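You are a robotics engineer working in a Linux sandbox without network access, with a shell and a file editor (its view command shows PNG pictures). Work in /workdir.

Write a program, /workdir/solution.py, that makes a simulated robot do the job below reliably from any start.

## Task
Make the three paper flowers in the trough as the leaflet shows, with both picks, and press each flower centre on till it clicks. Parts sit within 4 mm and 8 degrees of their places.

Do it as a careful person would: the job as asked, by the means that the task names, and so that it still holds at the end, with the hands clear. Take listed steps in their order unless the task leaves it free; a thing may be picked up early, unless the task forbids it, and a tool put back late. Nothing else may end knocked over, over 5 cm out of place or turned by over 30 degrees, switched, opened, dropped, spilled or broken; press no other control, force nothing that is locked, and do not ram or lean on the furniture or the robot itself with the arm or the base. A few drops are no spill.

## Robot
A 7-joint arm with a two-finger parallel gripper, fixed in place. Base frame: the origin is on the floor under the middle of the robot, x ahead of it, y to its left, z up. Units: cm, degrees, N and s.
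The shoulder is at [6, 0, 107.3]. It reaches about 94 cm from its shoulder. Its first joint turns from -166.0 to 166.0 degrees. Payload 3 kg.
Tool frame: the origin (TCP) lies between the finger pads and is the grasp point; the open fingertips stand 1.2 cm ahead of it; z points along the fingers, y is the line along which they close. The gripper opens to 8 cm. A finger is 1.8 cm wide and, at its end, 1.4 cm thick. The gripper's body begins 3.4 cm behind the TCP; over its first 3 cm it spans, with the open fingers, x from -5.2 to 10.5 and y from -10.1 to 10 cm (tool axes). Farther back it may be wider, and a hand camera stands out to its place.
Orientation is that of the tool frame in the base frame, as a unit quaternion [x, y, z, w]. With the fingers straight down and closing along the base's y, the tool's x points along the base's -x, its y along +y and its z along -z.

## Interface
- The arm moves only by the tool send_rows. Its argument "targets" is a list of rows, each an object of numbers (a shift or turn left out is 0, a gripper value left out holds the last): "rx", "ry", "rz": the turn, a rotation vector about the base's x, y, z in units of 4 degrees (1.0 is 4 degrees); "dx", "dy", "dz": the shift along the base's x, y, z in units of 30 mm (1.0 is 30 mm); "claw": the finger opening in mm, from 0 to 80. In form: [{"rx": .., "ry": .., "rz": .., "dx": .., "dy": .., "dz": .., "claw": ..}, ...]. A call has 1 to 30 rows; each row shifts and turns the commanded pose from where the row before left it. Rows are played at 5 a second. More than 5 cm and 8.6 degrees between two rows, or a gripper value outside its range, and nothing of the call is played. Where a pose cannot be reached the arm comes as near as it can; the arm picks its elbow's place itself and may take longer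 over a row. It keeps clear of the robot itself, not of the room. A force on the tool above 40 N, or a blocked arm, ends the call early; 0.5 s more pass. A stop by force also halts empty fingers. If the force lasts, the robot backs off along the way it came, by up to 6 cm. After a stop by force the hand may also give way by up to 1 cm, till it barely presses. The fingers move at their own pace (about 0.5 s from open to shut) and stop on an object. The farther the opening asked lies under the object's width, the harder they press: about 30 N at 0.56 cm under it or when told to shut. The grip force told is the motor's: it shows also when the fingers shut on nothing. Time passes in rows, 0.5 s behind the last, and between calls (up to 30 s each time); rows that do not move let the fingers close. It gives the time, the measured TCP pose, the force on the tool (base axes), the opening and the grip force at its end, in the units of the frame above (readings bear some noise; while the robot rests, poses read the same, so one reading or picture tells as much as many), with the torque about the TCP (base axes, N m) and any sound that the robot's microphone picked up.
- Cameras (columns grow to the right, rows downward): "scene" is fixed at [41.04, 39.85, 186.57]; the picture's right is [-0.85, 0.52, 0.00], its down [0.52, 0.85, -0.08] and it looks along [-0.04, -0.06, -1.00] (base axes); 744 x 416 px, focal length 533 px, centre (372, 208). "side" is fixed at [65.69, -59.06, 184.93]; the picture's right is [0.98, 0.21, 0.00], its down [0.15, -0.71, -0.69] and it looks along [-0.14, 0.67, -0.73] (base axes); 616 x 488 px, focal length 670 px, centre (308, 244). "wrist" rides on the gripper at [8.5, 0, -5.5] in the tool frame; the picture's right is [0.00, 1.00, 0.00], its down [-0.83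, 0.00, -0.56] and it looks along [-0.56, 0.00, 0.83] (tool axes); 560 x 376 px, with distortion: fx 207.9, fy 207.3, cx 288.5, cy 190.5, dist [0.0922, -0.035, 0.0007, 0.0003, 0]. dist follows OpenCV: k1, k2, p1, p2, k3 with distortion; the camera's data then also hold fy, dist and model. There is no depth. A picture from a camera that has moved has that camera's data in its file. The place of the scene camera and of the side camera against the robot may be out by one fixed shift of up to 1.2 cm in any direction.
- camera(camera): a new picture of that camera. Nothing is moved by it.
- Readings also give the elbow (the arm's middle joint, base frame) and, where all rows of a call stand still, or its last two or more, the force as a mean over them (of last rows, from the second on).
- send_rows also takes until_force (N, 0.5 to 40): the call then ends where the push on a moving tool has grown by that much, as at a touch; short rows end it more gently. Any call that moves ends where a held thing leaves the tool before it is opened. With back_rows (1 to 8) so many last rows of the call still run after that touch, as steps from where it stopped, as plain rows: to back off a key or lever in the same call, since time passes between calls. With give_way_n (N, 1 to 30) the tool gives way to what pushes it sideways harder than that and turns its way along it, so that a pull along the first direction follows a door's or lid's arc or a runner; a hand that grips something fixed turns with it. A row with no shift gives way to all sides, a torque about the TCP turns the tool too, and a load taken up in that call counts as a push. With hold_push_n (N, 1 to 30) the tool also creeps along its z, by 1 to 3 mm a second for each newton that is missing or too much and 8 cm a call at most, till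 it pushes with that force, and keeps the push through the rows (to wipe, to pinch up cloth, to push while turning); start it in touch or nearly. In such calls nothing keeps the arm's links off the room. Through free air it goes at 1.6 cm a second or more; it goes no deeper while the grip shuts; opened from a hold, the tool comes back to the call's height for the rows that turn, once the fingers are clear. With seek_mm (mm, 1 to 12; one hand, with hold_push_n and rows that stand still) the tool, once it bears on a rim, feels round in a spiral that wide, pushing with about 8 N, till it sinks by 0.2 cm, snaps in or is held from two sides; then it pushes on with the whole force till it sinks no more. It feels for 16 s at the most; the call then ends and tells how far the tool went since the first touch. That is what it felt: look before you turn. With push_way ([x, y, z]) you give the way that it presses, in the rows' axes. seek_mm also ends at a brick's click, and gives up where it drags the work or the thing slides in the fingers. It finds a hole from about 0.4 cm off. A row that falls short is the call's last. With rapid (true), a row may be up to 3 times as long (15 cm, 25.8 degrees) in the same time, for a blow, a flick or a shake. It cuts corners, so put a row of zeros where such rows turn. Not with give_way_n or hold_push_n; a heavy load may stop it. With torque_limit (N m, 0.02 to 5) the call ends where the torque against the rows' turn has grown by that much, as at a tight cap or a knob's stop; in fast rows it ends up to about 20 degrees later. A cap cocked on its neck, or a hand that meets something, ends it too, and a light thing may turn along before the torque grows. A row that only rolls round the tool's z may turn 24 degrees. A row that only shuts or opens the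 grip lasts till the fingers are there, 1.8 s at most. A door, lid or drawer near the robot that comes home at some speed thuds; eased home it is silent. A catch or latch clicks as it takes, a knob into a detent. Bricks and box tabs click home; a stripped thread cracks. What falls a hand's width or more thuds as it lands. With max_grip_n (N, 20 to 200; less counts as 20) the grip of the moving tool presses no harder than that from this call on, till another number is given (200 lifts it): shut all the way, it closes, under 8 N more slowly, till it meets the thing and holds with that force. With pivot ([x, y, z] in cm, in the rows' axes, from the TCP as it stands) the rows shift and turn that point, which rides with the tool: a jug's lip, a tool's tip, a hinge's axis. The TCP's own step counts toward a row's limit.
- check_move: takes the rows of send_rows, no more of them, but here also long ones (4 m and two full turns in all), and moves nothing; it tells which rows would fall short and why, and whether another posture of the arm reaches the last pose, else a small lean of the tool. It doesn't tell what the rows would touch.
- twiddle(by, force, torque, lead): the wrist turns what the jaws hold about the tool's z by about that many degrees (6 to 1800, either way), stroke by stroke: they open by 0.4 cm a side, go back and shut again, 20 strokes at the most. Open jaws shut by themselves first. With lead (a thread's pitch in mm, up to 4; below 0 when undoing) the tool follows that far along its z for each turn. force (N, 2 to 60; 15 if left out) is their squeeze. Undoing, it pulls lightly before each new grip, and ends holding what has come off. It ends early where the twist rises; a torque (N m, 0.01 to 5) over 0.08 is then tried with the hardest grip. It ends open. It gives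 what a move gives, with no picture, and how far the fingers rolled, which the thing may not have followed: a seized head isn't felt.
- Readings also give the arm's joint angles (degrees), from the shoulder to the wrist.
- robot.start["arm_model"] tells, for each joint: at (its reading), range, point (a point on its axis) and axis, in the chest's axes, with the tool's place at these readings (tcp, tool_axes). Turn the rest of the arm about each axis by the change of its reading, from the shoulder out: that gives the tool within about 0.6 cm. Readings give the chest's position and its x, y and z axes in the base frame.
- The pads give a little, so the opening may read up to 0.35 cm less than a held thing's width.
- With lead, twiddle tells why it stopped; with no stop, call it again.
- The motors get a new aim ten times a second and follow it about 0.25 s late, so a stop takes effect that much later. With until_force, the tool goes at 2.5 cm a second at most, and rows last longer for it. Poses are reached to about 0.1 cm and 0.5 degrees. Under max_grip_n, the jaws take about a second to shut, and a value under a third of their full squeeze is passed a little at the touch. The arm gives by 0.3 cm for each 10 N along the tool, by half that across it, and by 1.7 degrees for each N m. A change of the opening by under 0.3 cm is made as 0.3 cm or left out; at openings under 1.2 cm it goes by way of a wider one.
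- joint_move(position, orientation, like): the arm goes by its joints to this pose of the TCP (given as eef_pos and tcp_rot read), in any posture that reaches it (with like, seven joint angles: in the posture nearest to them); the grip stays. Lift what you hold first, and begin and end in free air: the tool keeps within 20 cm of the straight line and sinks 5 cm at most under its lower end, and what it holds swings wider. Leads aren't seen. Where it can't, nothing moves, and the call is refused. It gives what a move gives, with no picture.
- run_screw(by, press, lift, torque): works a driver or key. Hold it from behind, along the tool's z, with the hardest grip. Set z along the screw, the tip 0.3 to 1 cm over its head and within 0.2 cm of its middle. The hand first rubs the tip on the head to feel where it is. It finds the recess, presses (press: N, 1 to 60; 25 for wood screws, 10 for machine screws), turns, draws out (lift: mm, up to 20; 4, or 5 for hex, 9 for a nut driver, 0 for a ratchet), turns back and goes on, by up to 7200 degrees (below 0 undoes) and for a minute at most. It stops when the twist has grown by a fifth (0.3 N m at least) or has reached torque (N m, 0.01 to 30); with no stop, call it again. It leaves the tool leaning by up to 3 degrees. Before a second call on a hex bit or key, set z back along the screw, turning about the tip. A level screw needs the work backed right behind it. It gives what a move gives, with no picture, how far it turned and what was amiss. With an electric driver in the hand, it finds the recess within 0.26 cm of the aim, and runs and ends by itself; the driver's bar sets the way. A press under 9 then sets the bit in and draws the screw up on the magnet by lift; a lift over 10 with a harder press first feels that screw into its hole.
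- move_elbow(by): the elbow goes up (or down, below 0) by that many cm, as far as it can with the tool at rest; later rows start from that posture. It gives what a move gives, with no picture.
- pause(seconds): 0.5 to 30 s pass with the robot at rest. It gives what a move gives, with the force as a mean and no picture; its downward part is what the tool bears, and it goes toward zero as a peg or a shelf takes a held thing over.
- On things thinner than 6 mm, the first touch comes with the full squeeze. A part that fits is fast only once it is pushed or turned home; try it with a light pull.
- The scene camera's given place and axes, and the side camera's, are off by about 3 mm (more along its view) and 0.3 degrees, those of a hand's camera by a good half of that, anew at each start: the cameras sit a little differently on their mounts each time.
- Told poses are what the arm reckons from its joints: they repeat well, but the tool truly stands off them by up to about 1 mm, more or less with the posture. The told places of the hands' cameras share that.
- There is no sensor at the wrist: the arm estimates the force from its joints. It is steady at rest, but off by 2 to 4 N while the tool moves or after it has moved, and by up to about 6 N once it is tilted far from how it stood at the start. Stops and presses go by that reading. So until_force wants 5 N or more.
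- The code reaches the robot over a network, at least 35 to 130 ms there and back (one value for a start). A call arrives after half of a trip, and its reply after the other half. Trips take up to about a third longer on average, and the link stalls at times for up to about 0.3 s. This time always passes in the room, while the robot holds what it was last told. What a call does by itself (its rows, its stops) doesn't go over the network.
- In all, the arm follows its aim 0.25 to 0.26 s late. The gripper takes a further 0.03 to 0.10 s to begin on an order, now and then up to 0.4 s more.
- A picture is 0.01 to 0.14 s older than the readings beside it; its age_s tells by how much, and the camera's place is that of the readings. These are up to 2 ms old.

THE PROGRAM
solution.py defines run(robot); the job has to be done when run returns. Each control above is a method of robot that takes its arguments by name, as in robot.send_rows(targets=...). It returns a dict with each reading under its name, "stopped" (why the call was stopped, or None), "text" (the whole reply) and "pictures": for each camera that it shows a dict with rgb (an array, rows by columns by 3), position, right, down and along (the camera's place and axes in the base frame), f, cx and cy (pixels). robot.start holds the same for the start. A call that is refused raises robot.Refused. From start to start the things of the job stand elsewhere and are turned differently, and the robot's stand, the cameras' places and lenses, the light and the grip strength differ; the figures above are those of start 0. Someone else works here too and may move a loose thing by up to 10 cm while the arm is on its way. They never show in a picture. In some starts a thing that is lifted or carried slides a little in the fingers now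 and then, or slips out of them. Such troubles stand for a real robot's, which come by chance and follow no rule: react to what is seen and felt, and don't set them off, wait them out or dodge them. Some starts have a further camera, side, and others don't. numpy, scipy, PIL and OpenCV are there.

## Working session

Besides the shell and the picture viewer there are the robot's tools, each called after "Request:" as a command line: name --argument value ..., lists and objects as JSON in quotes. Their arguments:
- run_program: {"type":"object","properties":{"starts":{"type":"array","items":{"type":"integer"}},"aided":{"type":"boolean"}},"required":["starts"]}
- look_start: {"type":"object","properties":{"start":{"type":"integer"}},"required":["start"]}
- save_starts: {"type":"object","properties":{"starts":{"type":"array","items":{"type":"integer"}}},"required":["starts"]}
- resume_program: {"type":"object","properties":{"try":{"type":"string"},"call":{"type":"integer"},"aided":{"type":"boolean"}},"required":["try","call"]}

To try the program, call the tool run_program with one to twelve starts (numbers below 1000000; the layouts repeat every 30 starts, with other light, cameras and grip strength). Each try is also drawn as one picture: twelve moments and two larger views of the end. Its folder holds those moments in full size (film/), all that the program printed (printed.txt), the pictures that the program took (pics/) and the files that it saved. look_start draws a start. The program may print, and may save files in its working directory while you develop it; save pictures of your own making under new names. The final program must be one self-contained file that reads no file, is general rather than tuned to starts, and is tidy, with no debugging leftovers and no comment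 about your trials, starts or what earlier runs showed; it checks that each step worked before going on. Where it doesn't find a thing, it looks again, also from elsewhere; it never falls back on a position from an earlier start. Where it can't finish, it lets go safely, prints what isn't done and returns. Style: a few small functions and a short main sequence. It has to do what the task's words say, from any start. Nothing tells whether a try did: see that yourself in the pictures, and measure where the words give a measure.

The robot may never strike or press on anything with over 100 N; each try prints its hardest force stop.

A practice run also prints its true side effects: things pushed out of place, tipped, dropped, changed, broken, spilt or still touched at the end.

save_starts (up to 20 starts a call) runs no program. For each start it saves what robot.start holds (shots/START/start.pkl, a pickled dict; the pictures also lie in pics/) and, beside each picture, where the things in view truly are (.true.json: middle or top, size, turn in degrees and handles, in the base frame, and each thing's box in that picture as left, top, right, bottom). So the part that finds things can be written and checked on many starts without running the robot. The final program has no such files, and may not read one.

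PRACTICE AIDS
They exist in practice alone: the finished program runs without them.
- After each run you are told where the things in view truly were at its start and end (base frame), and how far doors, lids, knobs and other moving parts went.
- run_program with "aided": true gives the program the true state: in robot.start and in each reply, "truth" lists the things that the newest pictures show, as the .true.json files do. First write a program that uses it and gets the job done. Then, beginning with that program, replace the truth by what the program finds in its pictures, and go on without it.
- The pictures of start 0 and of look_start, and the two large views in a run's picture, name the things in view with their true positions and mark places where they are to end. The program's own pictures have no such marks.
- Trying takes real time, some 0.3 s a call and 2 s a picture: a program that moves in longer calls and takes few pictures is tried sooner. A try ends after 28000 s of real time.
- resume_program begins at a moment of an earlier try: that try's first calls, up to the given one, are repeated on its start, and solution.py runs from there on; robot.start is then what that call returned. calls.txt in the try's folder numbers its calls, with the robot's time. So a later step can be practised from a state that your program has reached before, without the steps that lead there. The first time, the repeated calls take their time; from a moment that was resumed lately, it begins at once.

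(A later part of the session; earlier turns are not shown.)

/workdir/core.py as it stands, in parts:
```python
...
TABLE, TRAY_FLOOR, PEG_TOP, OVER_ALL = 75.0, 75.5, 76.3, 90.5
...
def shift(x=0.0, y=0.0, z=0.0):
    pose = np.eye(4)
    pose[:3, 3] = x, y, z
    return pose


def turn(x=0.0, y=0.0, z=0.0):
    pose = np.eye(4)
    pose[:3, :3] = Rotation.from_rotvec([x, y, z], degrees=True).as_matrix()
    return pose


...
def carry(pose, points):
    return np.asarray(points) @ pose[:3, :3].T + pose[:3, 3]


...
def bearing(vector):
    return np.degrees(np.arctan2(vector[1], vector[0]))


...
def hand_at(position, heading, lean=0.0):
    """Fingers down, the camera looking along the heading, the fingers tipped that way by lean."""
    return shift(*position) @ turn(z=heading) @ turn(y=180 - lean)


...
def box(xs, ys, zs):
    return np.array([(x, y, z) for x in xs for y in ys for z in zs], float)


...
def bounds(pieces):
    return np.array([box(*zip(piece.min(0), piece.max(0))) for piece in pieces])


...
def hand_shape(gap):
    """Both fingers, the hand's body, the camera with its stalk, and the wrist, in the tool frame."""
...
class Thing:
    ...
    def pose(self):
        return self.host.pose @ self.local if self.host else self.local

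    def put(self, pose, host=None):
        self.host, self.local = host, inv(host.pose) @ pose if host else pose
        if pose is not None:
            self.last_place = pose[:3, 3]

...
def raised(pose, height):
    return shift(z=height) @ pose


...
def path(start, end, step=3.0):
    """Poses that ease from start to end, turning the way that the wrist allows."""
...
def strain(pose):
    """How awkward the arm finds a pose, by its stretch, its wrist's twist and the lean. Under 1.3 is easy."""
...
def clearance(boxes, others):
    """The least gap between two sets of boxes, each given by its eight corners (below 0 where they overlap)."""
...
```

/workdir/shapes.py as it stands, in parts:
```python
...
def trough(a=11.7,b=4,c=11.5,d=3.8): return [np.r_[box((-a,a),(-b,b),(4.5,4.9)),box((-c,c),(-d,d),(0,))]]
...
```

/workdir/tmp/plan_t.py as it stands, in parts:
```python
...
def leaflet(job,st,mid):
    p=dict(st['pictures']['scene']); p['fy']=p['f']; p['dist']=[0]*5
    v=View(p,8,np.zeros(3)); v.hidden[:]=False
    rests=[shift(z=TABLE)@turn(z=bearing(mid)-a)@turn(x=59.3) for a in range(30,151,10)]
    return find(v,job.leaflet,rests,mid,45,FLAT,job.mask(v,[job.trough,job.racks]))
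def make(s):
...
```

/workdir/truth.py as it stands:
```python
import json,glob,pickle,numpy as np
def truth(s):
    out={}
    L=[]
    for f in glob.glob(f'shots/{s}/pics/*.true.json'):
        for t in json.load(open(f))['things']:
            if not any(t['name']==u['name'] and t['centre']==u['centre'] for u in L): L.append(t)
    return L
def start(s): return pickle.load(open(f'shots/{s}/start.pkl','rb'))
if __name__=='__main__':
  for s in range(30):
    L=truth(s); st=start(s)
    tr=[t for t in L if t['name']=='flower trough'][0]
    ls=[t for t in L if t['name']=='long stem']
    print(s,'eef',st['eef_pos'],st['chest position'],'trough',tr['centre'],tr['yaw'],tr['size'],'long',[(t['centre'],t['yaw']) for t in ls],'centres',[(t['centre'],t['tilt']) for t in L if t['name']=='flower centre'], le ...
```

```bash
cd /workdir; sed -n 331,800p src/e_job.py; cat src/z_dev.py
```

```text
        raise Trouble(f'the {ring.name} was not felt')

    def make_room(self, part):
        """Draws the racks' tray a little from its place, by the short rack, so that the hand can get at the part."""
        arm, start = self.arm, self.racks.pose
        riders = {thing: thing.pose for thing in [self.racks, self.rack_tray] + self.parts
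                  if thing.local is not None and not thing.host and (abs(inv(start) @ thing.pose)[:2, 3] < (13, 15)).all()}
        hands = [start @ hand_at((x, 0, 2.1), heading) for x in (-2, 2.2, 6.5) for heading in (0, 180)]
        hand = self.easiest(hands, 3.6, [self.racks])[1]
        for angle in (180, 135, -135, 90, -90) if hand is not None else ():
            place = self.tray_place + carry(turn(z=bearing(self.tray_place - SHOULDER) + angle), (3.5, 0, 0))
            move = shift(*(place - start[:3, 3])[:2])
            for thing, pose in riders.items():
                thing.put(move @ pose)
            room = clearance(carry(raised(move @ start, 0.5), self.rack_tray.solid), self.obstacles(place, riders))
            if room > 0.3 and self.easiest([move @ hand], 3.6, riders)[0] < 12 and self.plan_grasp(part) is not None:
                self.travel(raised(hand, 3), 3.6)
                arm.go(hand, step=1, until_force=12)
                arm.jaws(1.6)
                arm.go(move @ hand, step=0.4)
                arm.jaws(3.6)
                return arm.go(raised(arm.aim, 4), step=1)
        for thing, pose in riders.items():
            thing.put(pose)
        self.drag(part)

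    def drag(self, part):
        """Draws a part that the jaws cannot get round to a better spot, with the shut fingertips pressed on it."""
        arm, start, core = self.arm, part.pose, carry(part.pose, part.pieces[0])
        top, around = (*core.mean(0)[:2], core[:, 2].max()), self.obstacles(core[0], [part])
        hands = [hand_at(top, heading, lean) @ shift(-0.92 * np.sign(lean), y, -1.15)
                 for heading in range(0, 360, 10) for lean in (0, 12, 22, -25, -35, -43) for y in (0, 0.6, -0.6)]
        moves = [shift(*carry(turn(z=angle), (way, 0, 0))) for way in (4, 2.5) for angle in range(0, 360, 30)]
        sweeps = [[carry(shift(*t * move[:3, 3]) @ raised(start, 0.6), part.solid) for t in (0.5, 1)] for move in moves]
        for k in np.argsort([-clearance(np.vstack(sweep), around[:-1]) for sweep in sweeps])[:12]:
            part.put(moves[k] @ start)
            hand = self.easiest(hands, 0, [part], 16, move=moves[k])[1]
            if hand is not None and self.plan_grasp(part) is not None:
                self.travel(raised(hand, 3), 0)
                arm.settle(raised(hand, 0.5))
                arm.play(path(arm.aim, raised(hand, -0.7), 0.08), until_force=5)
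                arm.play(path(arm.aim, moves[k] @ arm.aim, 0.3), until_force=12)
                part.taken = True
                return arm.go(raised(arm.aim, 4), step=1)
        part.put(start)
        raise Trouble(f'no room to take the {part.name}')

    def take(self, part, grasp):
        """Grips the part and sees how it sits in the hand, while its height is still known; then lifts it."""
        arm = self.arm
        self.grip(part, grasp)
        self.held, self.hold, self.origin = part, inv(arm.pose) @ part.pose, arm.aim
        self.hold[1, 3], part.taken = inv(grasp)[1, 3], True
        part.put(None)
        hold, share = best_fit(part, [shift(x) @ self.hold for x in (0, 0.3, -0.3)], [arm.look().from_tool()],
                               (0.1, 0.04, 0.005, 1, 0.3, 3), 0.6, frame=np.eye(4), reaches=CLOSE,
                               above=2.5 if part.base is self.trough else -9)
        note('rest', part, share, hold, self.hold)
        self.hold = self.first_hold = hold if share > 0.6 else self.hold
        if arm.gap < part.width - 0.7:
            raise Trouble(f'the jaws missed the {part.name}')
        arm.go(raised(arm.aim, 3.7), step=0.8)

    def see_held(self, view):
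        """Measures how the part sits in the hand, where it may slide down or swivel between the pads."""
        part, pads = self.held, shift(z=0.6)
        swivels = (0,) if part.kind == 'centre' else (0, 10, -10, 20, -20)
        holds = [shift(z=z) @ pads @ turn(x, y) @ inv(pads) @ self.first_hold for z in (0, 0.3, 0.6, -0.3)
                 for y in swivels for x in ((0, 8, -8, 16, -16) if part.kind == 'pick' else (0,))]
        hold, share = best_fit(part, holds, [view.from_tool()], (0.005, 0.04, 0.2, 2, 3 if any(swivels) else 0.3, 3),
                               0.6, 0.15, frame=pads, reaches=CLOSE)
        note('held', part, view, share, hold, self.hold)
        if share < 0.4 or self.arm.gap < max(part.width - 0.7, 0.3):
            raise Trouble(f'the {part.name} is not in the hand')
        self.hold = hold
        if has_slipped(self.first_hold, hold):
            self.first_hold = hold

    def see_base(self, part, views):
        """Measures where the trough is, and how the stem that takes the part leans; tells whether both were seen."""
        poses = [view.tool @ self.hold if self.held else part.pose for view in views]
        views = [view.hiding(view.silhouette(part.pieces, pose)) for view, pose in zip(views, poses)]
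        covers = [np.any([view.silhouette(p.pieces, p.pose) for p in self.done] + [view.hidden], 0) for view in views]
        bare = [view.hiding(cover) for view, cover in zip(views, covers)]
        pose = raised(self.trough.pose, TABLE - self.trough.pose[2, 3])
        pose = fit(self.trough, pose, bare, (0.3, 0.3, 0.005, 0.1, 0.1, 2), reaches=(8, 5, 3))[0]
        pose, share = fit(self.trough, pose, bare, (0.1, 0.1, 0.1, 0.1, 0.1, 1), reaches=(2, 1.5))
        note('base', self.trough, views[-1], share, pose)
        if share < 0.4 or seen_share(bare[-1], self.trough, pose) < 0.3:
            return False
        self.trough.put(level(pose))
        return self.see_stem(part.base, views) if part.base.host else True

    def see_stem(self, stem, views):
        """Measures how a stem leans in its hole, by its bare end or by its top ring, whichever is clearer."""
        upright, worn = self.trough.pose @ stem.seat, [part for part in self.done if part.base is stem]
        bare = max([4] + [part.seat[2, 3] + part.size[2] for part in worn]) - 0.2
        fits = [fit(stem, upright, views, (0.02, 0.02, 0.01, 1.5, 1.5, 0.01), above=bare, reaches=CLOSE)]
        for ring in worn[1:][-1:]:
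            guide = Thing(ring.name, ring.colours, [carry(ring.local, piece) for piece in ring.pieces], 1)
            fits.append(fit(guide, upright, views, (0.02, 0.02, 0.1, 1.5, 1.5, 4), reaches=CLOSE))
        pose, share = max(fits, key=lambda result: result[1])
        note('stem', stem, views[-1], share, pose)
        stem.put(upright @ turn(*turn_of(inv(upright) @ pose)[:2]), self.trough)
        return share > 0.25

    def mouth(self, part):
        """The part's pose where it begins to go into the trough or onto its stem."""
        return placed_at(self.trough.pose @ part.seat, carry(part.base.pose @ part.seat, (0, 0, part.depth)))

    def line_up(self, part, release):
        """Brings the held part just above its place, by looks from the side and from above; gives the way down."""
        arm = self.arm
        self.keep_low(release)
        spin = level(inv(level(part.base.pose @ part.seat)) @ release @ self.hold)
        gap, spin = 2.5 if part.kind == 'ring' else 1.0, placed_at(spin, np.zeros(3))
        way = gap + self.mouth(part)[2, 3] - (release @ self.hold)[2, 3]
        for _ in range(3):
            above = raised(self.mouth(part) @ spin, gap) @ inv(self.hold)
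            aside = raised(above, max(OVER_ALL - self.mouth(part)[2, 3] - gap, 0)) @ shift(y=6)
            aside = min(aside, aside @ shift(y=-12), key=lambda pose: norm(pose[:3, 3] - SHOULDER))
            self.travel(aside if tilt_of(aside) > 150 else vantage(self.trough.pose[:3, 3], 98))
            views = [arm.look()]
            self.see_held(views[0])
            if self.see_base(part, views):
                break
            self.find_trough()
        else:
            raise Trouble(f'the place of the {part.name} was not seen')
        self.travel(raised(self.mouth(part) @ spin, gap) @ inv(self.hold))
        arm.settle(arm.aim)
        for _ in range(5):
            views[1:] = [arm.look()]
            self.see_held(views[1])
            if not self.see_base(part, views):
                raise Trouble(f'the place of the {part.name} was lost from sight')
            now, goal = views[1].tool @ self.hold, raised(self.mouth(part) @ spin, gap)
            miss, twist = (goal - now)[:3, 3], turn_of(goal @ inv(now))
            note('miss', miss, twist)
            if norm(miss[:2]) < 0.04 and norm(twist) < 2:
                break
            arm.settle((goal @ inv(now) if norm(twist) > 2 else shift(*miss)) @ arm.aim)
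        else:
            miss[:] = 0
        return shift(*miss) @ arm.aim, way

    def put_in(self, part, release, offset):
        """Lowers the part into its place and lets go. The offset is along the camera's view, which shows it least."""
        arm = self.arm
        start, way = self.line_up(part, release)
        arm.clicked = False
        start = shift(*carry(turn(z=heading_of(start)), (offset, 0, 0))) @ start
        if offset:
            arm.settle(start)
        if part.kind == 'ring':
            hold = self.hold
            arm.go(raised(start, part.depth - way - 0.4), step=0.4)
            self.see_held(arm.look())
            if has_slipped(hold, self.hold):
                raise Trouble(f'the {part.name} did not go on')
            arm.go(raised(start, 0.1 - way), step=0.4)
        elif not arm.play(path(arm.aim, raised(start, -way), 0.4), until_force=6):
            if start[2, 3] - arm.pose[2, 3] < min(way - 0.4, 2.5):
                arm.go(start, step=1)
                raise Trouble(f'the {part.name} did not go in')
            arm.play([raised(arm.aim, 0.2)])
        self.let_go(part)
        part.put(part.base.pose @ part.seat, part.base)

    def set_down(self, part):
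        """Puts the part on a free spot, to take it anew."""
        hand = self.plan_set_down(part, self.hold)[1] if part.kind in WHEN_LYING else None
        if hand is None:
            raise Trouble(f'no room to place the {part.name}')
        self.keep_low(hand)
        self.travel(raised(hand, 2))
        self.arm.play(path(self.arm.aim, hand, 0.3), until_force=6)
        part.put(self.arm.pose @ self.hold)
        self.let_go(part)

    def let_go(self, part):
        self.arm.jaws(part.width + 0.8)
        self.held = None
        self.arm.go(raised(self.arm.aim, 3), step=1)

    def press_home(self, part):
        """Presses a centre on with the shut fingertips. In a grip it would slide, and they would meet the petals."""
        arm, top = self.arm, carry(part.pose, (0, 0, part.size[2] + 1.5))
        hands = [hand_at(top, heading, lean) for heading in range(0, 360, 15) for lean in (0, 10)]
        hand = self.easiest(hands, 0, (part, part.base))[1]
        if hand is None:
            raise Trouble(f'no room to press the {part.name}')
        self.travel(raised(hand, 2))
        arm.go(raised(hand, 2), 0)
        arm.settle(hand)
        while not arm.clicked and arm.reply['contact_force'][2] < 33 and hand[2, 3] - arm.pose[2, 3] < 1:
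            arm.play([raised(arm.aim, -0.3)])
        arm.play(path(arm.aim, raised(hand, 2), 0.5))
        if not arm.clicked:
            raise Trouble(f'the {part.name} did not click')

    def measure(self, part):
        """Looks at a part that has been set, and notes how far it is turned; gives its height over its seat."""
        for swing in 0, 40, -40:
            view = self.look_at(part.pose[:3, 3], 93, swing)
            self.see_base(part, [view])
            seat, above = part.base.pose @ part.seat, 2.5 if part.base is self.trough else -9
            view = view.hiding(view.silhouette(part.base.pieces[1:], part.base.pose)) if part.kind == 'leaves' else view
            spins = (0, 12, -12, 24, -24) if part.turns else (0,)
            poses = [seat @ shift(z=z) @ turn(z=spin) for spin in spins for z in np.arange(0, part.depth, 0.6)]
            pose, share = best_fit(part, poses, [view], (0.05, 0.05, 0.2, 2, 2, 6), 0.6, above=above)
            note('check', part, view, share, pose)
            if share > (0.35 if swing else 0.45):
                break
        else:
            part.put(None)
            raise Trouble(f'the {part.name} is not in its place')
        period, height = 360 / (part.turns or 1e9), (pose - seat)[2, 3]
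        part.angle = (bearing((inv(seat) @ pose)[:2, 0]) + period / 2) % period - period / 2
        part.put(pose if height > 0.3 else level(seat) @ turn(z=part.angle), part.base)
        return height

    def flower_angle(self, stem):
        """How far a flower is turned as a whole. Its large ring shows how it has turned since the last look."""
        leaves, large, small = [part for part in self.done if part.base is stem]
        before = large.angle
        self.measure(large)
        for part in leaves, small:
            part.angle += large.angle - before
        return (max(leaves.angle, large.angle, small.angle) + min(leaves.angle, large.angle, small.angle)) / 2

    def turn_back(self, part, angle):
        """Turns a part on its seat. Leaves are turned by their stem, which is loose in the trough."""
        handle = part.base if part.kind == 'leaves' else part
        grips = [spin @ handle.grip @ hand_at((0, 0, 0), side) for spin in handle.spins() for side in (90, -90)]
        hand = self.easiest([level(handle.pose) @ grip for grip in grips], handle.width + 0.8, (part, part.base))[1]
        self.grip(handle, inv(level(handle.pose)) @ hand)
        axis = shift(*carry(handle.pose, (0, 0, handle.grip[2, 3])))
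        self.arm.play([axis @ turn(z=a) @ inv(axis) @ self.arm.aim for a in np.linspace(0, angle, 8)])
        self.let_go(handle)

    def check(self, part):
        """Sees that the part sits in its place, and straightens it. Pressing a centre on may turn its flower."""
        for _ in range(4):
            height = self.measure(part)
            if height > 0.3:
                raise Trouble(f'the {part.name} is not down')
            angle = self.flower_angle(part.base) if part.kind == 'centre' else part.angle
            note('sits', part.name, round(height, 2), round(angle, 1))
            if abs(angle) < {'pick': 90, 'ring': 4}.get(part.kind, 2.5):
                return
            self.turn_back(part, -angle)
        print(f'Not done well: the {part.name} may be turned')

    def recover(self):
        """After a step went wrong: keeps the part if it is seen in the hand, and otherwise opens the jaws."""
        part = self.held
        if part:
            try:
                self.see_held(self.arm.look())
            except Trouble:
                self.let_go(part)
        self.arm.go(raised(self.arm.aim, max(OVER_ALL + 4 - self.arm.aim[2, 3], 1)), step=1.5)

    def mount(self, part):
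        """One step of the leaflet."""
        offsets = itertools.cycle((0, 0, 0.15, -0.15, 0.3, -0.3))
        for attempt in range(9):
            try:
                if not self.held:
                    if not part.host:
                        self.search(part, attempt % 3 < 2 and not part.taken)
                    grasp = self.plan_grasp(part)
                    if grasp is None:
                        self.make_room(part)
                        continue
                    self.take(part, grasp)
                release = self.plan_release(part, self.hold, 0.25)[1]
                if release is None:
                    self.set_down(part)
                    continue
                self.put_in(part, release, next(offsets))
                if part.kind == 'centre' and not self.arm.clicked:
                    self.press_home(part)
                self.check(part)
                break
            except Trouble as trouble:
                print(f'Trying again: {trouble}')
                note('TROUBLE', trouble)
                self.recover()
        else:
            raise Trouble(f'the {part.name} could not be set')
        self.done.append(part)
        if part.base is self.trough:
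            marks = self.trough.marks
            marks.pop(np.argmin([norm(mark.mean(0)[:2] - part.seat[:2, 3]) for mark in marks]))

    def withdraw(self):
        """Takes a held part back to where it came from, and lifts the hand clear."""
        if self.held:
            self.travel(raised(self.origin, 4))
            self.arm.play(path(self.arm.aim, self.origin, 0.5), until_force=6)
            self.let_go(self.held)
        self.arm.go(raised(self.arm.aim, max(102 - self.arm.aim[2, 3], 0)))


def run(robot):
    job = Job(robot)
    try:
        job.survey()
        for part in job.parts:
            job.mount(part)
    except (Trouble, robot.Refused) as trouble:
        print(f'Not done ({trouble}):', ', '.join(part.name for part in job.parts if part not in job.done))
    try:
        job.withdraw()
    except (Trouble, robot.Refused) as trouble:
        print(f'The hand may not be clear: {trouble}')


# ---- development only
import time, pickle
np.set_printoptions(suppress=True, linewidth=200, precision=2)
LOG = open('log.txt', 'w'); STATE = dict(n=0, calls=0, pics=0, job=None, truth=[])
def say(*a): print(*a, file=LOG, flush=True)
def brief(p): return 'None' if p is None else f'{p[:3, 3]} yaw {bearing(p[:3, 0]):.1f} tilt {tilt_of(p):.1f}'
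def picture(name, view, items, crop=True):
    im = cv2.resize(np.uint8((view.rgb * 200).clip(0, 255))[..., ::-1], None, fx=2, fy=2, interpolation=cv2.INTER_CUBIC).copy()
    for thing, pose in items:
        if pose is None: continue
        for pcs in [thing.pieces] + ([thing.marks] if thing.marks else []):
            for u in view.project(outline(view, pcs, pose, -9)[0]) * 2 + .5: cv2.circle(im, (int(round(u[0])), int(round(u[1]))), 0, (0, 0, 255), -1)
    cv2.imwrite(f"d{STATE['pics']:03d}_{name}.jpg", im, [cv2.IMWRITE_JPEG_QUALITY, 88])
def truth_of(thing, pose):
    key = {'ring': 'petal', 'leaves': 'leaf', 'racks': 'zz'}.get(thing.name.split()[-1], thing.name.split()[-1])
    if pose is None: return ''
    mid = carry(pose, thing.middle)
    c = [t for t in STATE['truth'] if key in t['name']]
    if not c: return ''
    t = min(c, key=lambda t: norm(np.array(t['centre']) - mid))
    if norm(np.array(t['centre']) - mid) > 3: return ''
    k = 360 / thing.turns if thing.turns else 1e-6
    return f"| err {mid - t['centre']} yaw {(bearing(pose[:3, 0]) - t['yaw'] + k / 2) % k - k / 2:.1f} true tilt {t['tilt']}"
def note(what, *a):
    if what == 'rows':
        arm, n, gap, opt = a; r = arm.reply
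        extra = [l[:110] for l in r['text'].split('\n') if not l.startswith(('clock', 'eef', 'tcp', 'contact', 'torque', 'finger_gap', 'gripper_f', 'joint', 'elbow', 'chest', 'mean'))]
        say(f"    #{STATE['calls']} t{r['clock']:.0f} n{n} {arm.pose[:3, 3]} h{heading_of(arm.pose):.0f} e{(arm.pose - arm.aim)[:3, 3]} F{r['contact_force']} gap {r['finger_gap']} {r['gripper_force']}", *extra)
    elif what == 'look': pass
    elif what == 'tray':
        if a[0] < .7: say('tray', f'{a[0]:.2f}', brief(a[1]))
    elif what == 'plan': say(f"#{STATE['calls']} PLAN", a[0].name, f'{a[1][0]:.2f}', None if a[1][1] is None else f'heading {heading_of(a[1][1]):.0f} lean {180 - tilt_of(a[1][1]):.0f}')
    elif what == 'table':
        j, v = a; T = [j.trough, j.rack_tray, j.peg_tray]
        picture('table', v, [(t, t.pose) for t in T]); say('table', *[brief(t.pose) for t in T], j.arm.mount_error)
    elif what in ('trough', 'racks', 'leaflet'):
        j, v, s, p = a; t = getattr(j, what); say(f" p{STATE['pics']}", what, f'{s:.2f}', brief(p), truth_of(t, p))
        if what != 'racks' or s < .6: picture(what, v, [(t, p)])
    elif what in ('found', 'close', 'base', 'stem', 'check'):
        t, v, s, p = a; say(f" p{STATE['pics']}", what, t.name, f'{s:.2f}', brief(p), truth_of(t, p))
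        j = STATE['job']
        if what in ('base', 'stem'): picture('place', v.hiding(v.hidden & False), [(t, p)] + ([(j.trough, j.trough.pose)] if what == 'stem' else []) + [(j.held, v.tool @ j.hold)] * (j.held is not None))
        elif what != 'found' or t.kind == 'centre': picture(what + '_' + t.name.replace(' ', '_'), v, [(t, p)])
    elif what == 'rest': say(f" p{STATE['pics']}", 'rest', a[0].name, f'{a[1]:.2f}', a[2][:3, 3], 'change', (a[2] - a[3])[:3, 3], truth_of(a[0], STATE['job'].arm.pose @ a[2]))
    elif what == 'held':
        t, v, s, h, old = a; say(f" p{STATE['pics']}", 'held', t.name, f'{s:.2f}', h[:3, 3], 'change', (h - old)[:3, 3], turn_of(h @ inv(old)), truth_of(t, v.tool @ h))
        picture('held', v, [(t, v.tool @ h)])
    else: say(what, *a)
class Spy:
    def __init__(s, robot): s.r, s.start, s.Refused = robot, robot.start, robot.Refused
    def __getattr__(s, name):
        def call(**k):
            r = getattr(s.r, name)(**k); STATE['calls'] += 1; STATE['pics'] += name == 'camera'
            if r.get('truth'): STATE['truth'] = r['truth']
            return r
        return call
real_run, real_init = run, Job.__init__
def init(s, robot): real_init(s, robot); STATE['job'] = s
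Job.__init__ = init
def run(robot):
    t = time.process_time()
    real_run(Spy(robot))
    print('calls', STATE['calls'], 'pics', STATE['pics'], 'cpu', round(time.process_time() - t), 'done', len(STATE['job'].done))
```

```bash
cd /workdir; cat src/c_vision.py; cat build.sh exp.sh from.sh lg.sh ed.py; cat tmp/plan_t.py tmp/s21c.py; nproc
```

```text
# ---------------------------------------------------------------- seeing

MOUNT = shift(8.5, 0, -5.47) @ turn(y=-34) @ turn(z=90)
FLAT = (1, 1, 0.05, 0.1, 0.1, 15)
CLOSE = (5, 3, 2, 1.5)


def sample(image, uv):
    uv = np.float32(uv)
    return cv2.remap(np.float32(image), uv[..., 0], uv[..., 1], cv2.INTER_LINEAR, borderMode=cv2.BORDER_REPLICATE)


def grown(mask, pixels):
    return cv2.dilate(np.uint8(mask), cv2.getStructuringElement(cv2.MORPH_ELLIPSE, (2 * pixels + 1,) * 2)) > 0


def filled(polygons, size):
    mask = np.zeros(size, np.uint8)
    for uv in polygons:
        cv2.fillConvexPoly(mask, np.int32(cv2.convexHull(np.float32(uv)) * 16), 1, shift=4)
    return mask > 0


class View:
    """A wrist picture, straightened and colour-balanced, with the poses of the camera and the tool."""

    def __init__(self, picture, gap, mount_error):
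        told = shift(*picture['position'])
        told[:3, :3] = np.transpose([picture['right'], picture['down'], picture['along']])
        self.tool = told @ inv(MOUNT)
        self.camera = self.tool @ shift(*mount_error) @ MOUNT
        self.lens = np.array([[picture['f'], 0, picture['cx']], [0, picture['fy'], picture['cy']], [0, 0, 1]])
        self.size = picture['rgb'].shape[:2]
        maps = cv2.initUndistortRectifyMap(self.lens, np.array(picture['dist']), None, self.lens, self.size[::-1], 5)
        rgb = cv2.remap(np.float32(picture['rgb']), *maps, cv2.INTER_CUBIC).clip(1)
        self.hidden = grown(rgb.max(2) <= 1, 3) | grown(self.silhouette(hand_shape(gap)[:5], self.tool), 2)
        self.hidden[[0, -1]] = self.hidden[:, [0, -1]] = True
        grey = rgb[(rgb.min(2) > 0.78 * rgb.max(2)) & (rgb.max(2) < 252) & ~self.hidden]
        self.rgb = rgb / np.median(grey[grey[:, 1] >= np.percentile(grey[:, 1], 65)], axis=0)
        self.hsv = cv2.cvtColor(cv2.GaussianBlur(self.rgb, (0, 0), 0.7), cv2.COLOR_RGB2HSV)
        self.likenesses = {}

    def from_tool(self):
        """The same picture, for measuring in the tool frame. In the hand's shadow white looks grey."""
        view = copy.copy(self)
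        view.camera, view.likenesses = inv(self.tool) @ self.camera, {'white': self.likeness(['grey'])}
        return view

    def hiding(self, mask):
        view = copy.copy(self)
        view.hidden = self.hidden | grown(mask, 2)
        return view

    def project(self, points):
        p = carry(inv(self.camera), points)
        return (p[..., :2] / np.maximum(p[..., 2:], 1)) @ self.lens[:2, :2] + self.lens[:2, 2]

    def at_height(self, uv, z):
        ray = self.camera[:3, :3] @ inv(self.lens) @ [*uv, 1]
        return self.camera[:3, 3] + ray * (z - self.camera[2, 3]) / min(ray[2], -0.05)

    def scale(self, point):
        """Pixels for each cm at that point."""
        return self.lens[0, 0] / max(carry(inv(self.camera), point)[2], 4)

    def silhouette(self, pieces, pose):
        return filled([self.project(carry(pose, piece)) for piece in pieces], self.size)

    def likeness(self, colours):
        """How well each pixel matches one of these colours, from 0 to 1."""
        for colour in set(colours) - set(self.likenesses):
            hue, tolerance, s0, s1, v0, v1 = COLOURS[colour]
            h, s, v = cv2.split(self.hsv)
            off = [((h - hue + 180) % 360 - 180) / tolerance, (s - s.clip(s0, s1)) / (0.012 + 0.16 * s0),
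                   (v - v.clip(v0, v1)) / 0.1]
            self.likenesses[colour] = np.exp(-np.square(off).sum(0) / 2)
        return np.max([self.likenesses[colour] for colour in colours], axis=0)


def outline(view, pieces, pose, above):
    """Points along the visible outline, in the base frame, with their outward normals in the picture."""
    points, normals = [], []
    for piece in pieces:
        corners = carry(pose, piece)
        uv = view.project(corners)
        a = cv2.convexHull(np.float32(uv), returnPoints=False)[:, 0]
        b = np.roll(a, -1)
        length = norm(uv[b] - uv[a], axis=1) + 1e-9
        steps = np.interp(np.arange(0, length.sum(), 2), np.r_[0, length.cumsum()], np.arange(len(a) + 1))
        k = steps.astype(int) % len(a)
        points.append(corners[a[k]] + (steps % 1)[:, None] * (corners[b[k]] - corners[a[k]]))
        normals.append((uv[b] - uv[a])[k, ::-1] * [1, -1] / length[k, None])
    points, normals = np.vstack(points), np.vstack(normals)
    uv = view.project(points)[None]
    covered = sample(view.silhouette(pieces, pose), uv + 2 * normals)[0] + 9 * sample(view.hidden, uv)[0]
    free = (covered < 0.5) & (carry(inv(pose), points)[:, 2] > above)
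    return points[free], normals[free]


def find_edges(view, colours, uv, normals, reach):
    """How far along each normal the thing's colour ends, in pixels, and how clear that edge is."""
    t = np.arange(-reach - 2.5, reach + 2.6, 0.5)
    at = uv[:, None] + normals[:, None] * t[:, None]
    aside = 0.8 * normals[:, None, ::-1] * [1, -1]
    rgb = sum(sample(view.rgb, at + k * aside) for k in (-1, 0, 1)) / 3
    step = norm(rgb[:, 4:] - rgb[:, :-4], axis=2)[:, 2:-2]
    like = sample(view.likeness(colours), at)
    worth = (step * like[:, :-8] * (1 - 0.7 * like[:, 8:]))[:, 1:-1] * (1 - 0.5 * (t[5:-5] / reach) ** 2)
    worth *= (step[:, 1:-1] >= step[:, :-2]) & (step[:, 1:-1] >= step[:, 2:])
    i, k = np.arange(len(uv)), worth.argmax(1)
    a, b, c = step[i, k], step[i, k + 1], step[i, k + 2]
    return t[5:-5][k] + np.clip((c - a) / (8 * b - 4 * a - 4 * c + 1e-9), -0.5, 0.5), np.minimum(worth[i, k] / 0.05, 1)


def fit(thing, pose, views, spread, frame=None, above=-9, reaches=(8, 5, 3, 2, 1.5)):
    """Moves the pose till its outline lies on the edges seen; gives it and the share of the outline that does.

    spread is how far the pose may be off along and about the axes of frame. What lies lower on the thing
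    than above is not used. A seventh unknown takes up how much blur widens the outline.
    """
    frame = shift(*pose[:3, 3]) if frame is None else frame
    stiffness = np.diag(1 / np.r_[spread[:3], np.radians(spread[3:]), 0.25] ** 2)
    layers = [(thing.pieces, thing.colours)] + ([(thing.marks, ['dark'])] if thing.marks else [])
    change, moved = np.zeros(7), pose
    for reach in reaches:
        slopes, misses, clear = [np.zeros((0, 7))], [[]], [[]]
        for view, (pieces, colours) in itertools.product(views, layers):
            points, normals = outline(view, pieces, moved, above)
            if len(points):
                miss, clearness = find_edges(view, colours, view.project(points), normals, reach)
                p = carry(inv(view.camera), points)
                pull = np.c_[normals, -(normals * p[:, :2]).sum(1) / p[:, 2]] * view.lens[0, 0] / p[:, 2:]
                pull = pull @ view.camera[:3, :3].T @ frame[:3, :3]
                slopes.append(np.c_[pull, np.cross(carry(inv(frame), points) - change[:3], pull), np.ones(len(p))])
                misses.append(miss - change[6])
                clear.append(clearness)
        slopes, misses, clear = map(np.concatenate, (slopes, misses, clear))
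        step = np.zeros(7)
        for softness in reach, reach / 2, reach / 3:
            weighted = slopes.T * clear / (1 + ((misses - slopes @ step) / softness) ** 2) ** 2
            step = np.linalg.solve(weighted @ slopes + stiffness, weighted @ misses - stiffness @ change)
        change += step
        moved = frame @ shift(*change[:3]) @ turn(*np.degrees(change[3:6])) @ inv(frame) @ pose
    return moved, np.sum(clear * (abs(misses - slopes @ step) < 1)) / max(len(clear), 10)


def best_fit(thing, poses, views, spread, enough=0.8, favour=0.0, **options):
    """The fit from the first of these poses, unless that is not good enough and another is better by favour."""
    first = fit(thing, poses[0], views, spread, **options)
    others = [fit(thing, pose, views, spread, **options) for pose in poses[1:] if first[1] < enough]
    return max([first] + [other for other in others if other[1] > first[1] + favour], key=lambda result: result[1])


def seen_share(view, thing, pose, above=-9):
    return fit(thing, pose, [view], (0.05,) * 6, above=above, reaches=(2, 1.5))[1]


def slide(view, thing, pose, radius, ignore=False):
    """Shifts the pose sideways to where its silhouette best covers the thing's colour; gives a score too."""
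    middle = carry(pose, thing.middle)
    polygons = [view.project(carry(pose, piece)) for piece in thing.pieces]
    band, reach = int(np.clip(0.6 * view.scale(middle), 3, 8)), int(radius * view.scale(middle)) + 1
    corner = np.floor(np.vstack(polygons).min(0)) - band - 1
    size = np.int32(np.vstack(polygons).max(0) - corner) + band + 2
    if size.max() > 900:
        return 0.0, pose
    inside = filled([uv - corner for uv in polygons], size[::-1])
    around = grown(inside, band) & ~grown(inside, 1)
    like = np.float32(np.where(view.hidden | ignore, 0.2, view.likeness(thing.colours)))
    window = cv2.warpAffine(like, np.c_[np.eye(2), reach - corner], size + 2 * reach, borderValue=0.2)
    scores = cv2.matchTemplate(window, np.float32(inside / max(inside.sum(), 1) - around / around.sum()), cv2.TM_CCORR)
    _, score, _, best = cv2.minMaxLoc(scores)
    return score, shift(*(view.at_height(view.project(middle) + best - reach, middle[2]) - middle)) @ pose


def merit(view, thing, pose, share, ignore=False):
    """How well the thing matches at this pose, by its edges, its colour and its dark marks: 0 to 1."""
    score = share * slide(view, thing, pose, 0, ignore)[0]
    if thing.marks:
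        spots = view.project(carry(pose, [mark.mean(0) for mark in thing.marks]))
        score *= np.clip(1.4 - 1.2 * sample(view.hsv[..., 2], spots[None]).mean(), 0.1, 1)
    return score


def find(view, thing, rests, near, radius, spread, ignore=False):
    """The best match within radius of near, for the thing resting in one of these ways: (merit, pose)."""
    height = np.mean([carry(rest, thing.middle)[2] for rest in rests])
    blur = max(np.sort(thing.size)[1] * view.scale([*near[:2], height]) / 3, 1.5)
    like = np.float32(view.likeness(thing.colours) * ~(view.hidden | ignore))
    blobs = cv2.GaussianBlur(like, (0, 0), blur) - 0.7 * cv2.GaussianBlur(like, (0, 0), 2.5 * blur)
    peaks = np.argwhere((blobs == cv2.dilate(blobs, np.ones((int(3 * blur),) * 2))) & (blobs > 0.03))
    spots = [view.at_height((u, v), height) for v, u in sorted(peaks, key=lambda peak: -blobs[tuple(peak)])]
    matches = []
    for spot in [spot for spot in spots if norm(spot[:2] - near[:2]) < radius][:8]:
        for reach in thing.size.max() / 2, thing.size.max() / 5:
            poses = [shift(*(spot - carry(rest, thing.middle))[:2]) @ rest for rest in rests]
            tries = sorted((slide(view, thing, pose, reach, ignore) for pose in poses), key=lambda t: -t[0])
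            spot = carry(tries[0][1], thing.middle)
        matches += tries[:2]
    results = [(0.0, None)]
    for _, pose in sorted(matches, key=lambda match: -match[0])[:6]:
        pose, share = fit(thing, pose, [view], spread)
        results.append((merit(view, thing, pose, share, ignore), pose))
    return max(results, key=lambda result: result[0])


def locate(part, views, near, radius):
    """The best match for a part that may stand or lie at any height, from two pictures: (merit, pose)."""
    tilt, results = 1 if part.kind == 'centre' else 10, [(0.0, None)]
    for view, rests, colours in itertools.product(views, part.rests(), {(part.colours[0],), tuple(part.colours)}):
        thing = Thing(part.name, colours, part.pieces, part.turns)
        pose = find(view, thing, rests, near, radius, FLAT)[1]
        if pose is not None:
            middle = carry(pose, part.middle)
            poses = [shift(*(view.at_height(view.project(middle), middle[2] + z) - middle)) @ pose
                     for z in np.arange(0, 5, 0.8)]
            pose, share = best_fit(part, poses, views, (1, 1, 1, tilt, tilt, 15), frame=shift(*middle))
            if carry(pose, np.vstack(part.pieces))[:, 2].min() > TABLE - 0.6:
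                results.append((np.mean([merit(other, thing, pose, share) for other in views]), pose))
    return max(results, key=lambda result: result[0])


def find_trays(view):
    """The poses of the trays, each begun from the rectangle round a large slate-coloured patch."""
    mask = cv2.morphologyEx(np.uint8((view.likeness(['slate']) > 0.4) & ~view.hidden), cv2.MORPH_OPEN, np.ones((3, 3)))
    borders = cv2.findContours(mask, cv2.RETR_EXTERNAL, cv2.CHAIN_APPROX_SIMPLE)[0]
    boxes = [cv2.minAreaRect(np.float32([view.at_height(uv, TABLE + 0.9)[:2] for uv in border[:, 0]]))
             for border in borders if cv2.contourArea(border) > 900]
    tray, poses = make_tray(), []
    for middle, _, angle in [rectangle for rectangle in boxes if 18 < min(rectangle[1]) and max(rectangle[1]) < 36]:
        starts = [shift(*middle, TABLE) @ turn(z=angle + spin) @ shift(x, y)
                  for x, y in ((0, 0), (0, 2), (0, -2), (2, 0), (-2, 0)) for spin in (0, 90)]
        pose, share = best_fit(tray, starts, [view], FLAT)
        note('tray', share, pose)
        poses += [level(pose)] * int(share > 0.55)
    return poses


def mount_error(view, gap):
    """How far the camera sits off its told place, from where it sees the dark fingertips."""
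    tips = Thing('fingertips', ['dark'], spun(box((-0.96, 0.96), (gap / 2, gap / 2 + 0.88), (-0.46, 0.9)), 2), 2)
    view.hidden = view.silhouette([box((-0.9, 0.9), (-gap / 2 - 0.1, gap / 2 + 0.1), (-0.4, 0.85))], view.tool)
    pose, share = fit(tips, view.tool, [view], (0.3,) * 3 + (0.01,) * 3, view.tool, reaches=(10, 7, 5, 3, 2, 1.5))
    return -(inv(view.tool) @ pose)[:3, 3], share


#!/bin/bash
cd /workdir
cat src/a_geometry.py src/b_things.py src/c_vision.py src/d_arm.py src/e_job.py > core.py
if [ "$1" = final ]; then grep -v '^ *note(' core.py > solution.py; else cat core.py src/z_dev.py > solution.py; fi
printf '\n\ndef note(*a): pass\n' >> core.py
python3 -m py_compile solution.py && wc -l solution.py
#!/bin/bash
# usage: exp.sh file : core + dev logging + experiment's own run()
cd /workdir; ./build.sh >/dev/null; cat $1 >> solution.py; python3 -m py_compile solution.py
#!/bin/bash
# usage: from.sh DONE UNTIL
cd /workdir; ./exp.sh tmp/e_from.py; echo "DONE, UNTIL, FLIP = $1, $2, 0" >> solution.py
#!/bin/bash
# usage: lg.sh rundir [pattern]  : non-motion lines, plus motion lines that carry a message
grep -vE '^    #.*gap [0-9.]+ [0-9.]+$' runs/$1/log.txt | grep -E "${2:-.}" | cut -c1-${3:-170}
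def sub(f, a, b, n=1):
    f = f if '/' in f else {'a': 'src/a_geometry.py', 'b': 'src/b_things.py', 'c': 'src/c_vision.py', 'd': 'src/d_arm.py', 'e': 'src/e_job.py', 'z': 'src/z_dev.py'}[f]
    s = open(f).read(); assert s.count(a) >= 1, (f, a); open(f, 'w').write(s.replace(a, b) if n == 0 else s.replace(a, b, n))
def between(f, a, b, new):
    f = f if '/' in f else {'a': 'src/a_geometry.py', 'b': 'src/b_things.py', 'c': 'src/c_vision.py', 'd': 'src/d_arm.py', 'e': 'src/e_job.py', 'z': 'src/z_dev.py'}[f]
    s = open(f).read(); i = s.index(a); j = s.index(b, i + 1) if b else len(s); open(f, 'w').write(s[:i] + new + s[j:])
import sys; sys.path.insert(0,'.')
from core import *
import core, pickle, time
from truth import start
np.set_printoptions(suppress=True,precision=1)
C={0:[(157,249),(214,112),(64,106)],1:[(329,154),(468,179),(348,89)],2:[(605,152),(777,190),(615,81)],3:[(833,96),(981,170),(934,46)],4:[(1158,194),(1282,258),(1126,201)],
5:[(1441,135),(1510,187),(1472,182)],6:[(68,391),(212,433),(101,332)],7:[(341,450),(464,488),(360,435)],8:[(647,356),(735,400),(648,459)],9:[(885,411),(983,410),(872,349)],10:[(1194,452),(1237,408),(1207,398)],
11:[(1416,445),(1521,332),(1419,394)],12:[(91,699),(205,717),(176,741)],13:[(325,759),(454,766),(328,646)],14:[(597,705),(772,757),(652,711)],15:[(909,774),(943,792),(961,753)],16:[(1168,623),None,(1205,728)],
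17:[(1487,756),(1521,763),(1450,676)],18:[(127,1043),(198,884),(59,1009)],19:[(319,922),(461,962),(387,985)],20:[(587,943),(745,999),(662,877)],21:[(955,837),(993,1048),(858,991)],22:[(1142,967),(1243,934),(1121,911)],
23:[(1453,990),(1546,1008),(1382,997)],24:[(167,1299),(197,1220),(68,1253)],25:[(356,1224),(489,1187),(398,1244)],26:[(607,1257),None,(675,1238)],27:[(940,1296),(997,1151),(907,1301)],28:[(1133,1182),(1262,1233),(1145,1238)],29:[(1472,1259),(1510,1295),(1447,1299)]}
L=pickle.load(open('tmp/lay.pkl','rb'))
class R:
    n=0
    def __init__(s,st): s.start=st
    def check_move(s,targets): R.n+=1; return {}
def leaflet(job,st,mid):
    p=dict(st['pictures']['scene']); p['fy']=p['f']; p['dist']=[0]*5
    v=View(p,8,np.zeros(3)); v.hidden[:]=False
    rests=[shift(z=TABLE)@turn(z=bearing(mid)-a)@turn(x=59.3) for a in range(30,151,10)]
    return find(v,job.leaflet,rests,mid,45,FLAT,job.mask(v,[job.trough,job.racks]))
def make(s):
    st=start(s); job=Job(R(st)); d=L[s]
    job.racks.put(d['racks']); job.rack_tray.put(d['racks']); job.trough.put(d['trough'])
    if 'leaflet' not in d: d['leaflet']=leaflet(job,st,d['trough'][:3,3])
    job.leaflet.put(d['leaflet'][1])
    xy=[None if c is None else np.array([(c[0]-s%6*264)/6-22,(c[1]-s//6*264)/6-28,0]) for c in C[s]]
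    off=(carry(inv(d['racks']),d['yellow']['centre'])-xy[0])*[1,1,0] if d['yellow'] else 0
    for p,c in zip(job.parts[-3:],xy):
        if c is not None:
            c=c+off; c[2]=0.5*(abs(c[0])<13 and abs(c[1])<15); p.put(d['racks']@shift(*c))
    if s==21: p=job.parts[-3]; p.put(shift(*d['yellow']['centre'])@turn(z=A21)@turn(x=90)@shift(z=-0.8))
    return job
A21=164
if __name__=='__main__':
  core.note=lambda w,*a: out.append('%.1f%s'%(a[1][0],'' if a[1][1] is None else '/%d'%round(180-tilt_of(a[1][1])))) if w=='plan' else None
  for s in map(int,sys.argv[1:]):
    job=make(s); out=[]; t=time.time(); R.n=0
    for p in job.parts:
        if p.kind=='centre' and p.local is not None:
            if job.plan_grasp(p) is None:
                job.tray_place=L[s]['racks'][:3,3]; job.travel=job.arm.go=job.arm.jaws=lambda *a,**k: None
                try: job.make_room(p); out.append('moved'+str(job.racks.pose[:2,3]-job.tray_place[:2]))
                except Trouble: out.append('FAIL')
        p.put(p.base.pose@p.seat,p.base)
    print(s,'%.2f'%L[s]['leaflet'][0],out,R.n,'%.0fs'%(time.time()-t))
  pickle.dump(L,open('tmp/lay.pkl','wb'))
import sys; sys.path.insert(0,'.'); sys.path.insert(0,'tmp')
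from plan_t import *
for xy,A in ((81.9,27.8),164),((82.0,28.5),169),((82.0,28.5),-10),((82.0,28.5),80):
    job=make(21); job.peg_tray.put(shift(30.2,52.6,75)@turn(z=135)); job.leaflet.put(shift(65.58,43.15,75)@turn(z=-49.3)@turn(x=59.3))
    for p in job.parts[:-3]: p.put(p.base.pose@p.seat,p.base)
    c=job.parts[-3]; c.put(shift(*xy,75.8)@turn(z=A)@turn(x=90)@shift(z=-0.8)); s=c.pose
    core.note=lambda w,*a: print('   plan',round(a[1][0],1)) if w=='plan' else None
    job.travel=lambda h,g: print('  hand',h[:3,3],round(heading_of(h)),round(180-tilt_of(h)),round(strain(h),1))
    job.arm.go=job.arm.settle=job.arm.play=lambda *a,**k: None
    t=time.time()
    try: job.drag(c); print('moved',carry(inv(level(job.leaflet.pose)),[s[:3,3],c.pose[:3,3]]),time.time()-t)
    except Trouble as e: print(e,time.time()-t)
2
```

```bash
cd /workdir; ./build.sh; cat > tmp/s21d.py <<'E'
import sys; sys.path.insert(0,'.'); sys.path.insert(0,'tmp')
from plan_t import *
xy,A=(82.0,28.5),169
job=make(21); job.peg_tray.put(shift(30.2,52.6,75)@turn(z=135)); job.leaflet.put(shift(65.58,43.15,75)@turn(z=-49.3)@turn(x=59.3))
for p in job.parts[:-3]: p.put(p.base.pose@p.seat,p.base)
c=job.parts[-3]; c.put(shift(*xy,75.8)@turn(z=A)@turn(x=90)@shift(z=-0.8)); s=c.pose
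print('racks',job.racks.pose[:3,3],bearing(job.racks.pose[:3,0]),'trough',job.trough.pose[:3,3], carry(inv(job.racks.pose),s[:3,3]))
core_=carry(c.pose,c.pieces[0]); top=(*core_.mean(0)[:2],core_[:,2].max())
body=bounds(hand_shape(0))
things={'leaflet':job.leaflet,'racks':job.racks,'tray':job.rack_tray,'trough':job.trough}
res=[]
for heading in range(0,360,10):
  for lean in (0,12,22,35,43,-25,-35,-43):
    for y in (0,.6,-.6):
        h=hand_at(top,heading,lean)@shift(-0.92*np.sign(lean),y,-1.15)
        st=max(strain(h),strain(raised(h,15)))
        sw=np.vstack([carry(raised(h,z),body) for z in (0,2,4,7)])
        rooms={k:round(clearance(sw,carry(t.pose,t.solid)),2) for k,t in things.items()}
        rooms['table']=round(clearance(sw,np.array([box((-300,300),(-300,300),(0,TABLE))])),2)
        res.append((min(rooms.values()),round(st,1),heading,lean,y,rooms))
print('best room')
for r in sorted(res,key=lambda r:-r[0])[:15]: print(r)
print('with strain<16')
for r in sorted([r for r in res if r[1]<16],key=lambda r:-r[0])[:15]: print(r)
E
python3 tmp/s21d.py; ls runs/034_start21 runs/034_start21/film | head -40
```

```text
1333 solution.py
racks [71.4  8.7 75. ] 136.0 trough [49.  37.5 75. ] [  5.7 -21.    0.8]
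best room
(np.float64(-0.77), np.float64(144.5), 310, -43, 0, {'leaflet': np.float64(-0.77), 'racks': np.float64(1.49), 'tray': np.float64(1.09), 'trough': np.float64(22.26), 'table': np.float64(1.6)})
(np.float64(-0.78), np.float64(132.5), 310, -43, -0.6, {'leaflet': np.float64(-0.78), 'racks': np.float64(1.49), 'tray': np.float64(1.09), 'trough': np.float64(22.12), 'table': np.float64(1.6)})
(np.float64(-0.87), np.float64(189.8), 320, -43, -0.6, {'leaflet': np.float64(-0.87), 'racks': np.float64(1.49), 'tray': np.float64(1.53), 'trough': np.float64(22.47), 'table': np.float64(1.6)})
(np.float64(-0.88), np.float64(105.4), 300, -43, 0.6, {'leaflet': np.float64(-0.88), 'racks': np.float64(1.49), 'tray': np.float64(1.09), 'trough': np.float64(22.42), 'table': np.float64(1.6)})
(np.float64(-0.89), np.float64(7.8), 230, -43, 0.6, {'leaflet': np.float64(-0.89), 'racks': np.float64(3.08), 'tray': np.float64(1.09), 'trough': np.float64(17.57), 'table': np.float64(1.6)})
(np.float64(-0.92), np.float64(120.8), 310, -35, 0.6, {'leaflet': np.float64(-0.92), 'racks': np.float64(2.04), 'tray': np.float64(1.98), 'trough': np.float64(20.73), 'table': np.float64(1.6)})
(np.float64(-0.93), np.float64(109.6), 310, -35, 0, {'leaflet': np.float64(-0.93), 'racks': np.float64(2.04), 'tray': np.float64(1.98), 'trough': np.float64(20.59), 'table': np.float64(1.6)})
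(np.float64(-0.94), np.float64(99.1), 310, -35, -0.6, {'leaflet': np.float64(-0.94), 'racks': np.float64(2.04), 'tray': np.float64(1.98), 'trough': np.float64(20.44), 'table': np.float64(1.6)})
(np.float64(-0.95), np.float64(7.1), 220, -43, 0.6, {'leaflet': np.float64(-0.95), 'racks': np.float64(2.27), 'tray': np.float64(1.09), 'trough': np.float64(15.99), 'table': np.float64(1.6)})
(np.float64(-0.96), np.float64(7.1), 220, -43, 0, {'leaflet': np.float64(-0.96), 'racks': np.float64(2.27), 'tray': np.float64(1.09), 'trough': np.float64(15.41), 'table': np.float64(1.6)})
(np.float64(-0.99), np.float64(94.5), 300, -43, 0, {'leaflet': np.float64(-0.99), 'racks': np.float64(1.49), 'tray': np.float64(1.09), 'trough': np.float64(22.18), 'table': np.float64(1.6)})
(np.float64(-1.01), np.float64(7.7), 230, -43, 0, {'leaflet': np.float64(-1.01), 'racks': np.float64(3.08), 'tray': np.float64(1.09), 'trough': np.float64(16.97), 'table': np.float64(1.6)})
(np.float64(-1.02), np.float64(139.4), 320, -35, -0.6, {'leaflet': np.float64(-1.02), 'racks': np.float64(2.04), 'tray': np.float64(1.98), 'trough': np.float64(20.75), 'table': np.float64(1.6)})
(np.float64(-1.04), np.float64(157.1), 310, -43, 0.6, {'leaflet': np.float64(-1.04), 'racks': np.float64(1.49), 'tray': np.float64(1.29), 'trough': np.float64(22.41), 'table': np.float64(1.6)})
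(np.float64(-1.09), np.float64(74.8), 310, -25, 0, {'leaflet': np.float64(-1.09), 'racks': np.float64(2.64), 'tray': np.float64(3.05), 'trough': np.float64(18.69), 'table': np.float64(1.6)})
with strain<16
(np.float64(-0.89), np.float64(7.8), 230, -43, 0.6, {'leaflet': np.float64(-0.89), 'racks': np.float64(3.08), 'tray': np.float64(1.09), 'trough': np.float64(17.57), 'table': np.float64(1.6)})
(np.float64(-0.95), np.float64(7.1), 220, -43, 0.6, {'leaflet': np.float64(-0.95), 'racks': np.float64(2.27), 'tray': np.float64(1.09), 'trough': np.float64(15.99), 'table': np.float64(1.6)})
(np.float64(-0.96), np.float64(7.1), 220, -43, 0, {'leaflet': np.float64(-0.96), 'racks': np.float64(2.27), 'tray': np.float64(1.09), 'trough': np.float64(15.41), 'table': np.float64(1.6)})
(np.float64(-1.01), np.float64(7.7), 230, -43, 0, {'leaflet': np.float64(-1.01), 'racks': np.float64(3.08), 'tray': np.float64(1.09), 'trough': np.float64(16.97), 'table': np.float64(1.6)})
(np.float64(-1.29), np.float64(6.5), 210, -43, 0.6, {'leaflet': np.float64(-1.29), 'racks': np.float64(0.27), 'tray': np.float64(1.09), 'trough': np.float64(12.21), 'table': np.float64(1.6)})
(np.float64(-1.31), np.float64(6.8), 220, -35, 0.6, {'leaflet': np.float64(-1.31), 'racks': np.float64(3.24), 'tray': np.float64(1.98), 'trough': np.float64(16.29), 'table': np.float64(1.6)})
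(np.float64(-1.38), np.float64(6.4), 210, -43, 0, {'leaflet': np.float64(-1.38), 'racks': np.float64(0.27), 'tray': np.float64(1.09), 'trough': np.float64(11.66), 'table': np.float64(1.6)})
(np.float64(-1.39), np.float64(8.4), 240, -43, 0, {'leaflet': np.float64(-1.39), 'racks': np.float64(2.2), 'tray': np.float64(1.09), 'trough': np.float64(17.83), 'table': np.float64(1.6)})
(np.float64(-1.42), np.float64(7.1), 220, -43, -0.6, {'leaflet': np.float64(-1.42), 'racks': np.float64(2.27), 'tray': np.float64(1.09), 'trough': np.float64(14.83), 'table': np.float64(1.6)})
(np.float64(-1.56), np.float64(8.4), 240, -43, 0.6, {'leaflet': np.float64(-1.56), 'racks': np.float64(2.2), 'tray': np.float64(1.09), 'trough': np.float64(18.43), 'table': np.float64(1.6)})
(np.float64(-1.6), np.float64(5.8), 200, -43, 0.6, {'leaflet': np.float64(-1.6), 'racks': np.float64(-0.41), 'tray': np.float64(1.09), 'trough': np.float64(8.84), 'table': np.float64(1.6)})
(np.float64(-1.6), np.float64(7.7), 230, -43, -0.6, {'leaflet': np.float64(-1.6), 'racks': np.float64(3.08), 'tray': np.float64(1.09), 'trough': np.float64(16.38), 'table': np.float64(1.6)})
(np.float64(-1.61), np.float64(6.4), 210, -43, -0.6, {'leaflet': np.float64(-1.61), 'racks': np.float64(0.27), 'tray': np.float64(1.09), 'trough': np.float64(11.11), 'table': np.float64(1.6)})
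(np.float64(-1.64), np.float64(6.2), 210, -35, 0.6, {'leaflet': np.float64(-1.64), 'racks': np.float64(1.0), 'tray': np.float64(1.98), 'trough': np.float64(13.38), 'table': np.float64(1.6)})
(np.float64(-1.7), np.float64(6.8), 220, -35, 0, {'leaflet': np.float64(-1.7), 'racks': np.float64(3.24), 'tray': np.float64(1.98), 'trough': np.float64(15.7), 'table': np.float64(1.6)})
runs/034_start21:
calls.txt
d002_table.jpg
d003_trough.jpg
d005_close_red_pick.jpg
d006_close_red_pick.jpg
d008_held.jpg
d008_place.jpg
d009_held.jpg
d009_place.jpg
d010_check_red_pick.jpg
d010_place.jpg
d012_close_teal_pick.jpg
d013_close_teal_pick.jpg
d015_held.jpg
d015_place.jpg
d016_held.jpg
d016_place.jpg
d017_check_teal_pick.jpg
d017_place.jpg
d019_close_dark_green_stem.jpg
d020_close_dark_green_stem.jpg
d022_held.jpg
d022_place.jpg
d023_held.jpg
d023_place.jpg
d024_held.jpg
d024_place.jpg
d025_held.jpg
d025_place.jpg
d026_check_dark_green_stem.jpg
d026_place.jpg
d028_close_light_brown_stem.jpg
d029_close_light_brown_stem.jpg
d031_held.jpg
d031_place.jpg
d032_held.jpg
d032_place.jpg
d033_held.jpg
d033_place.jpg
```

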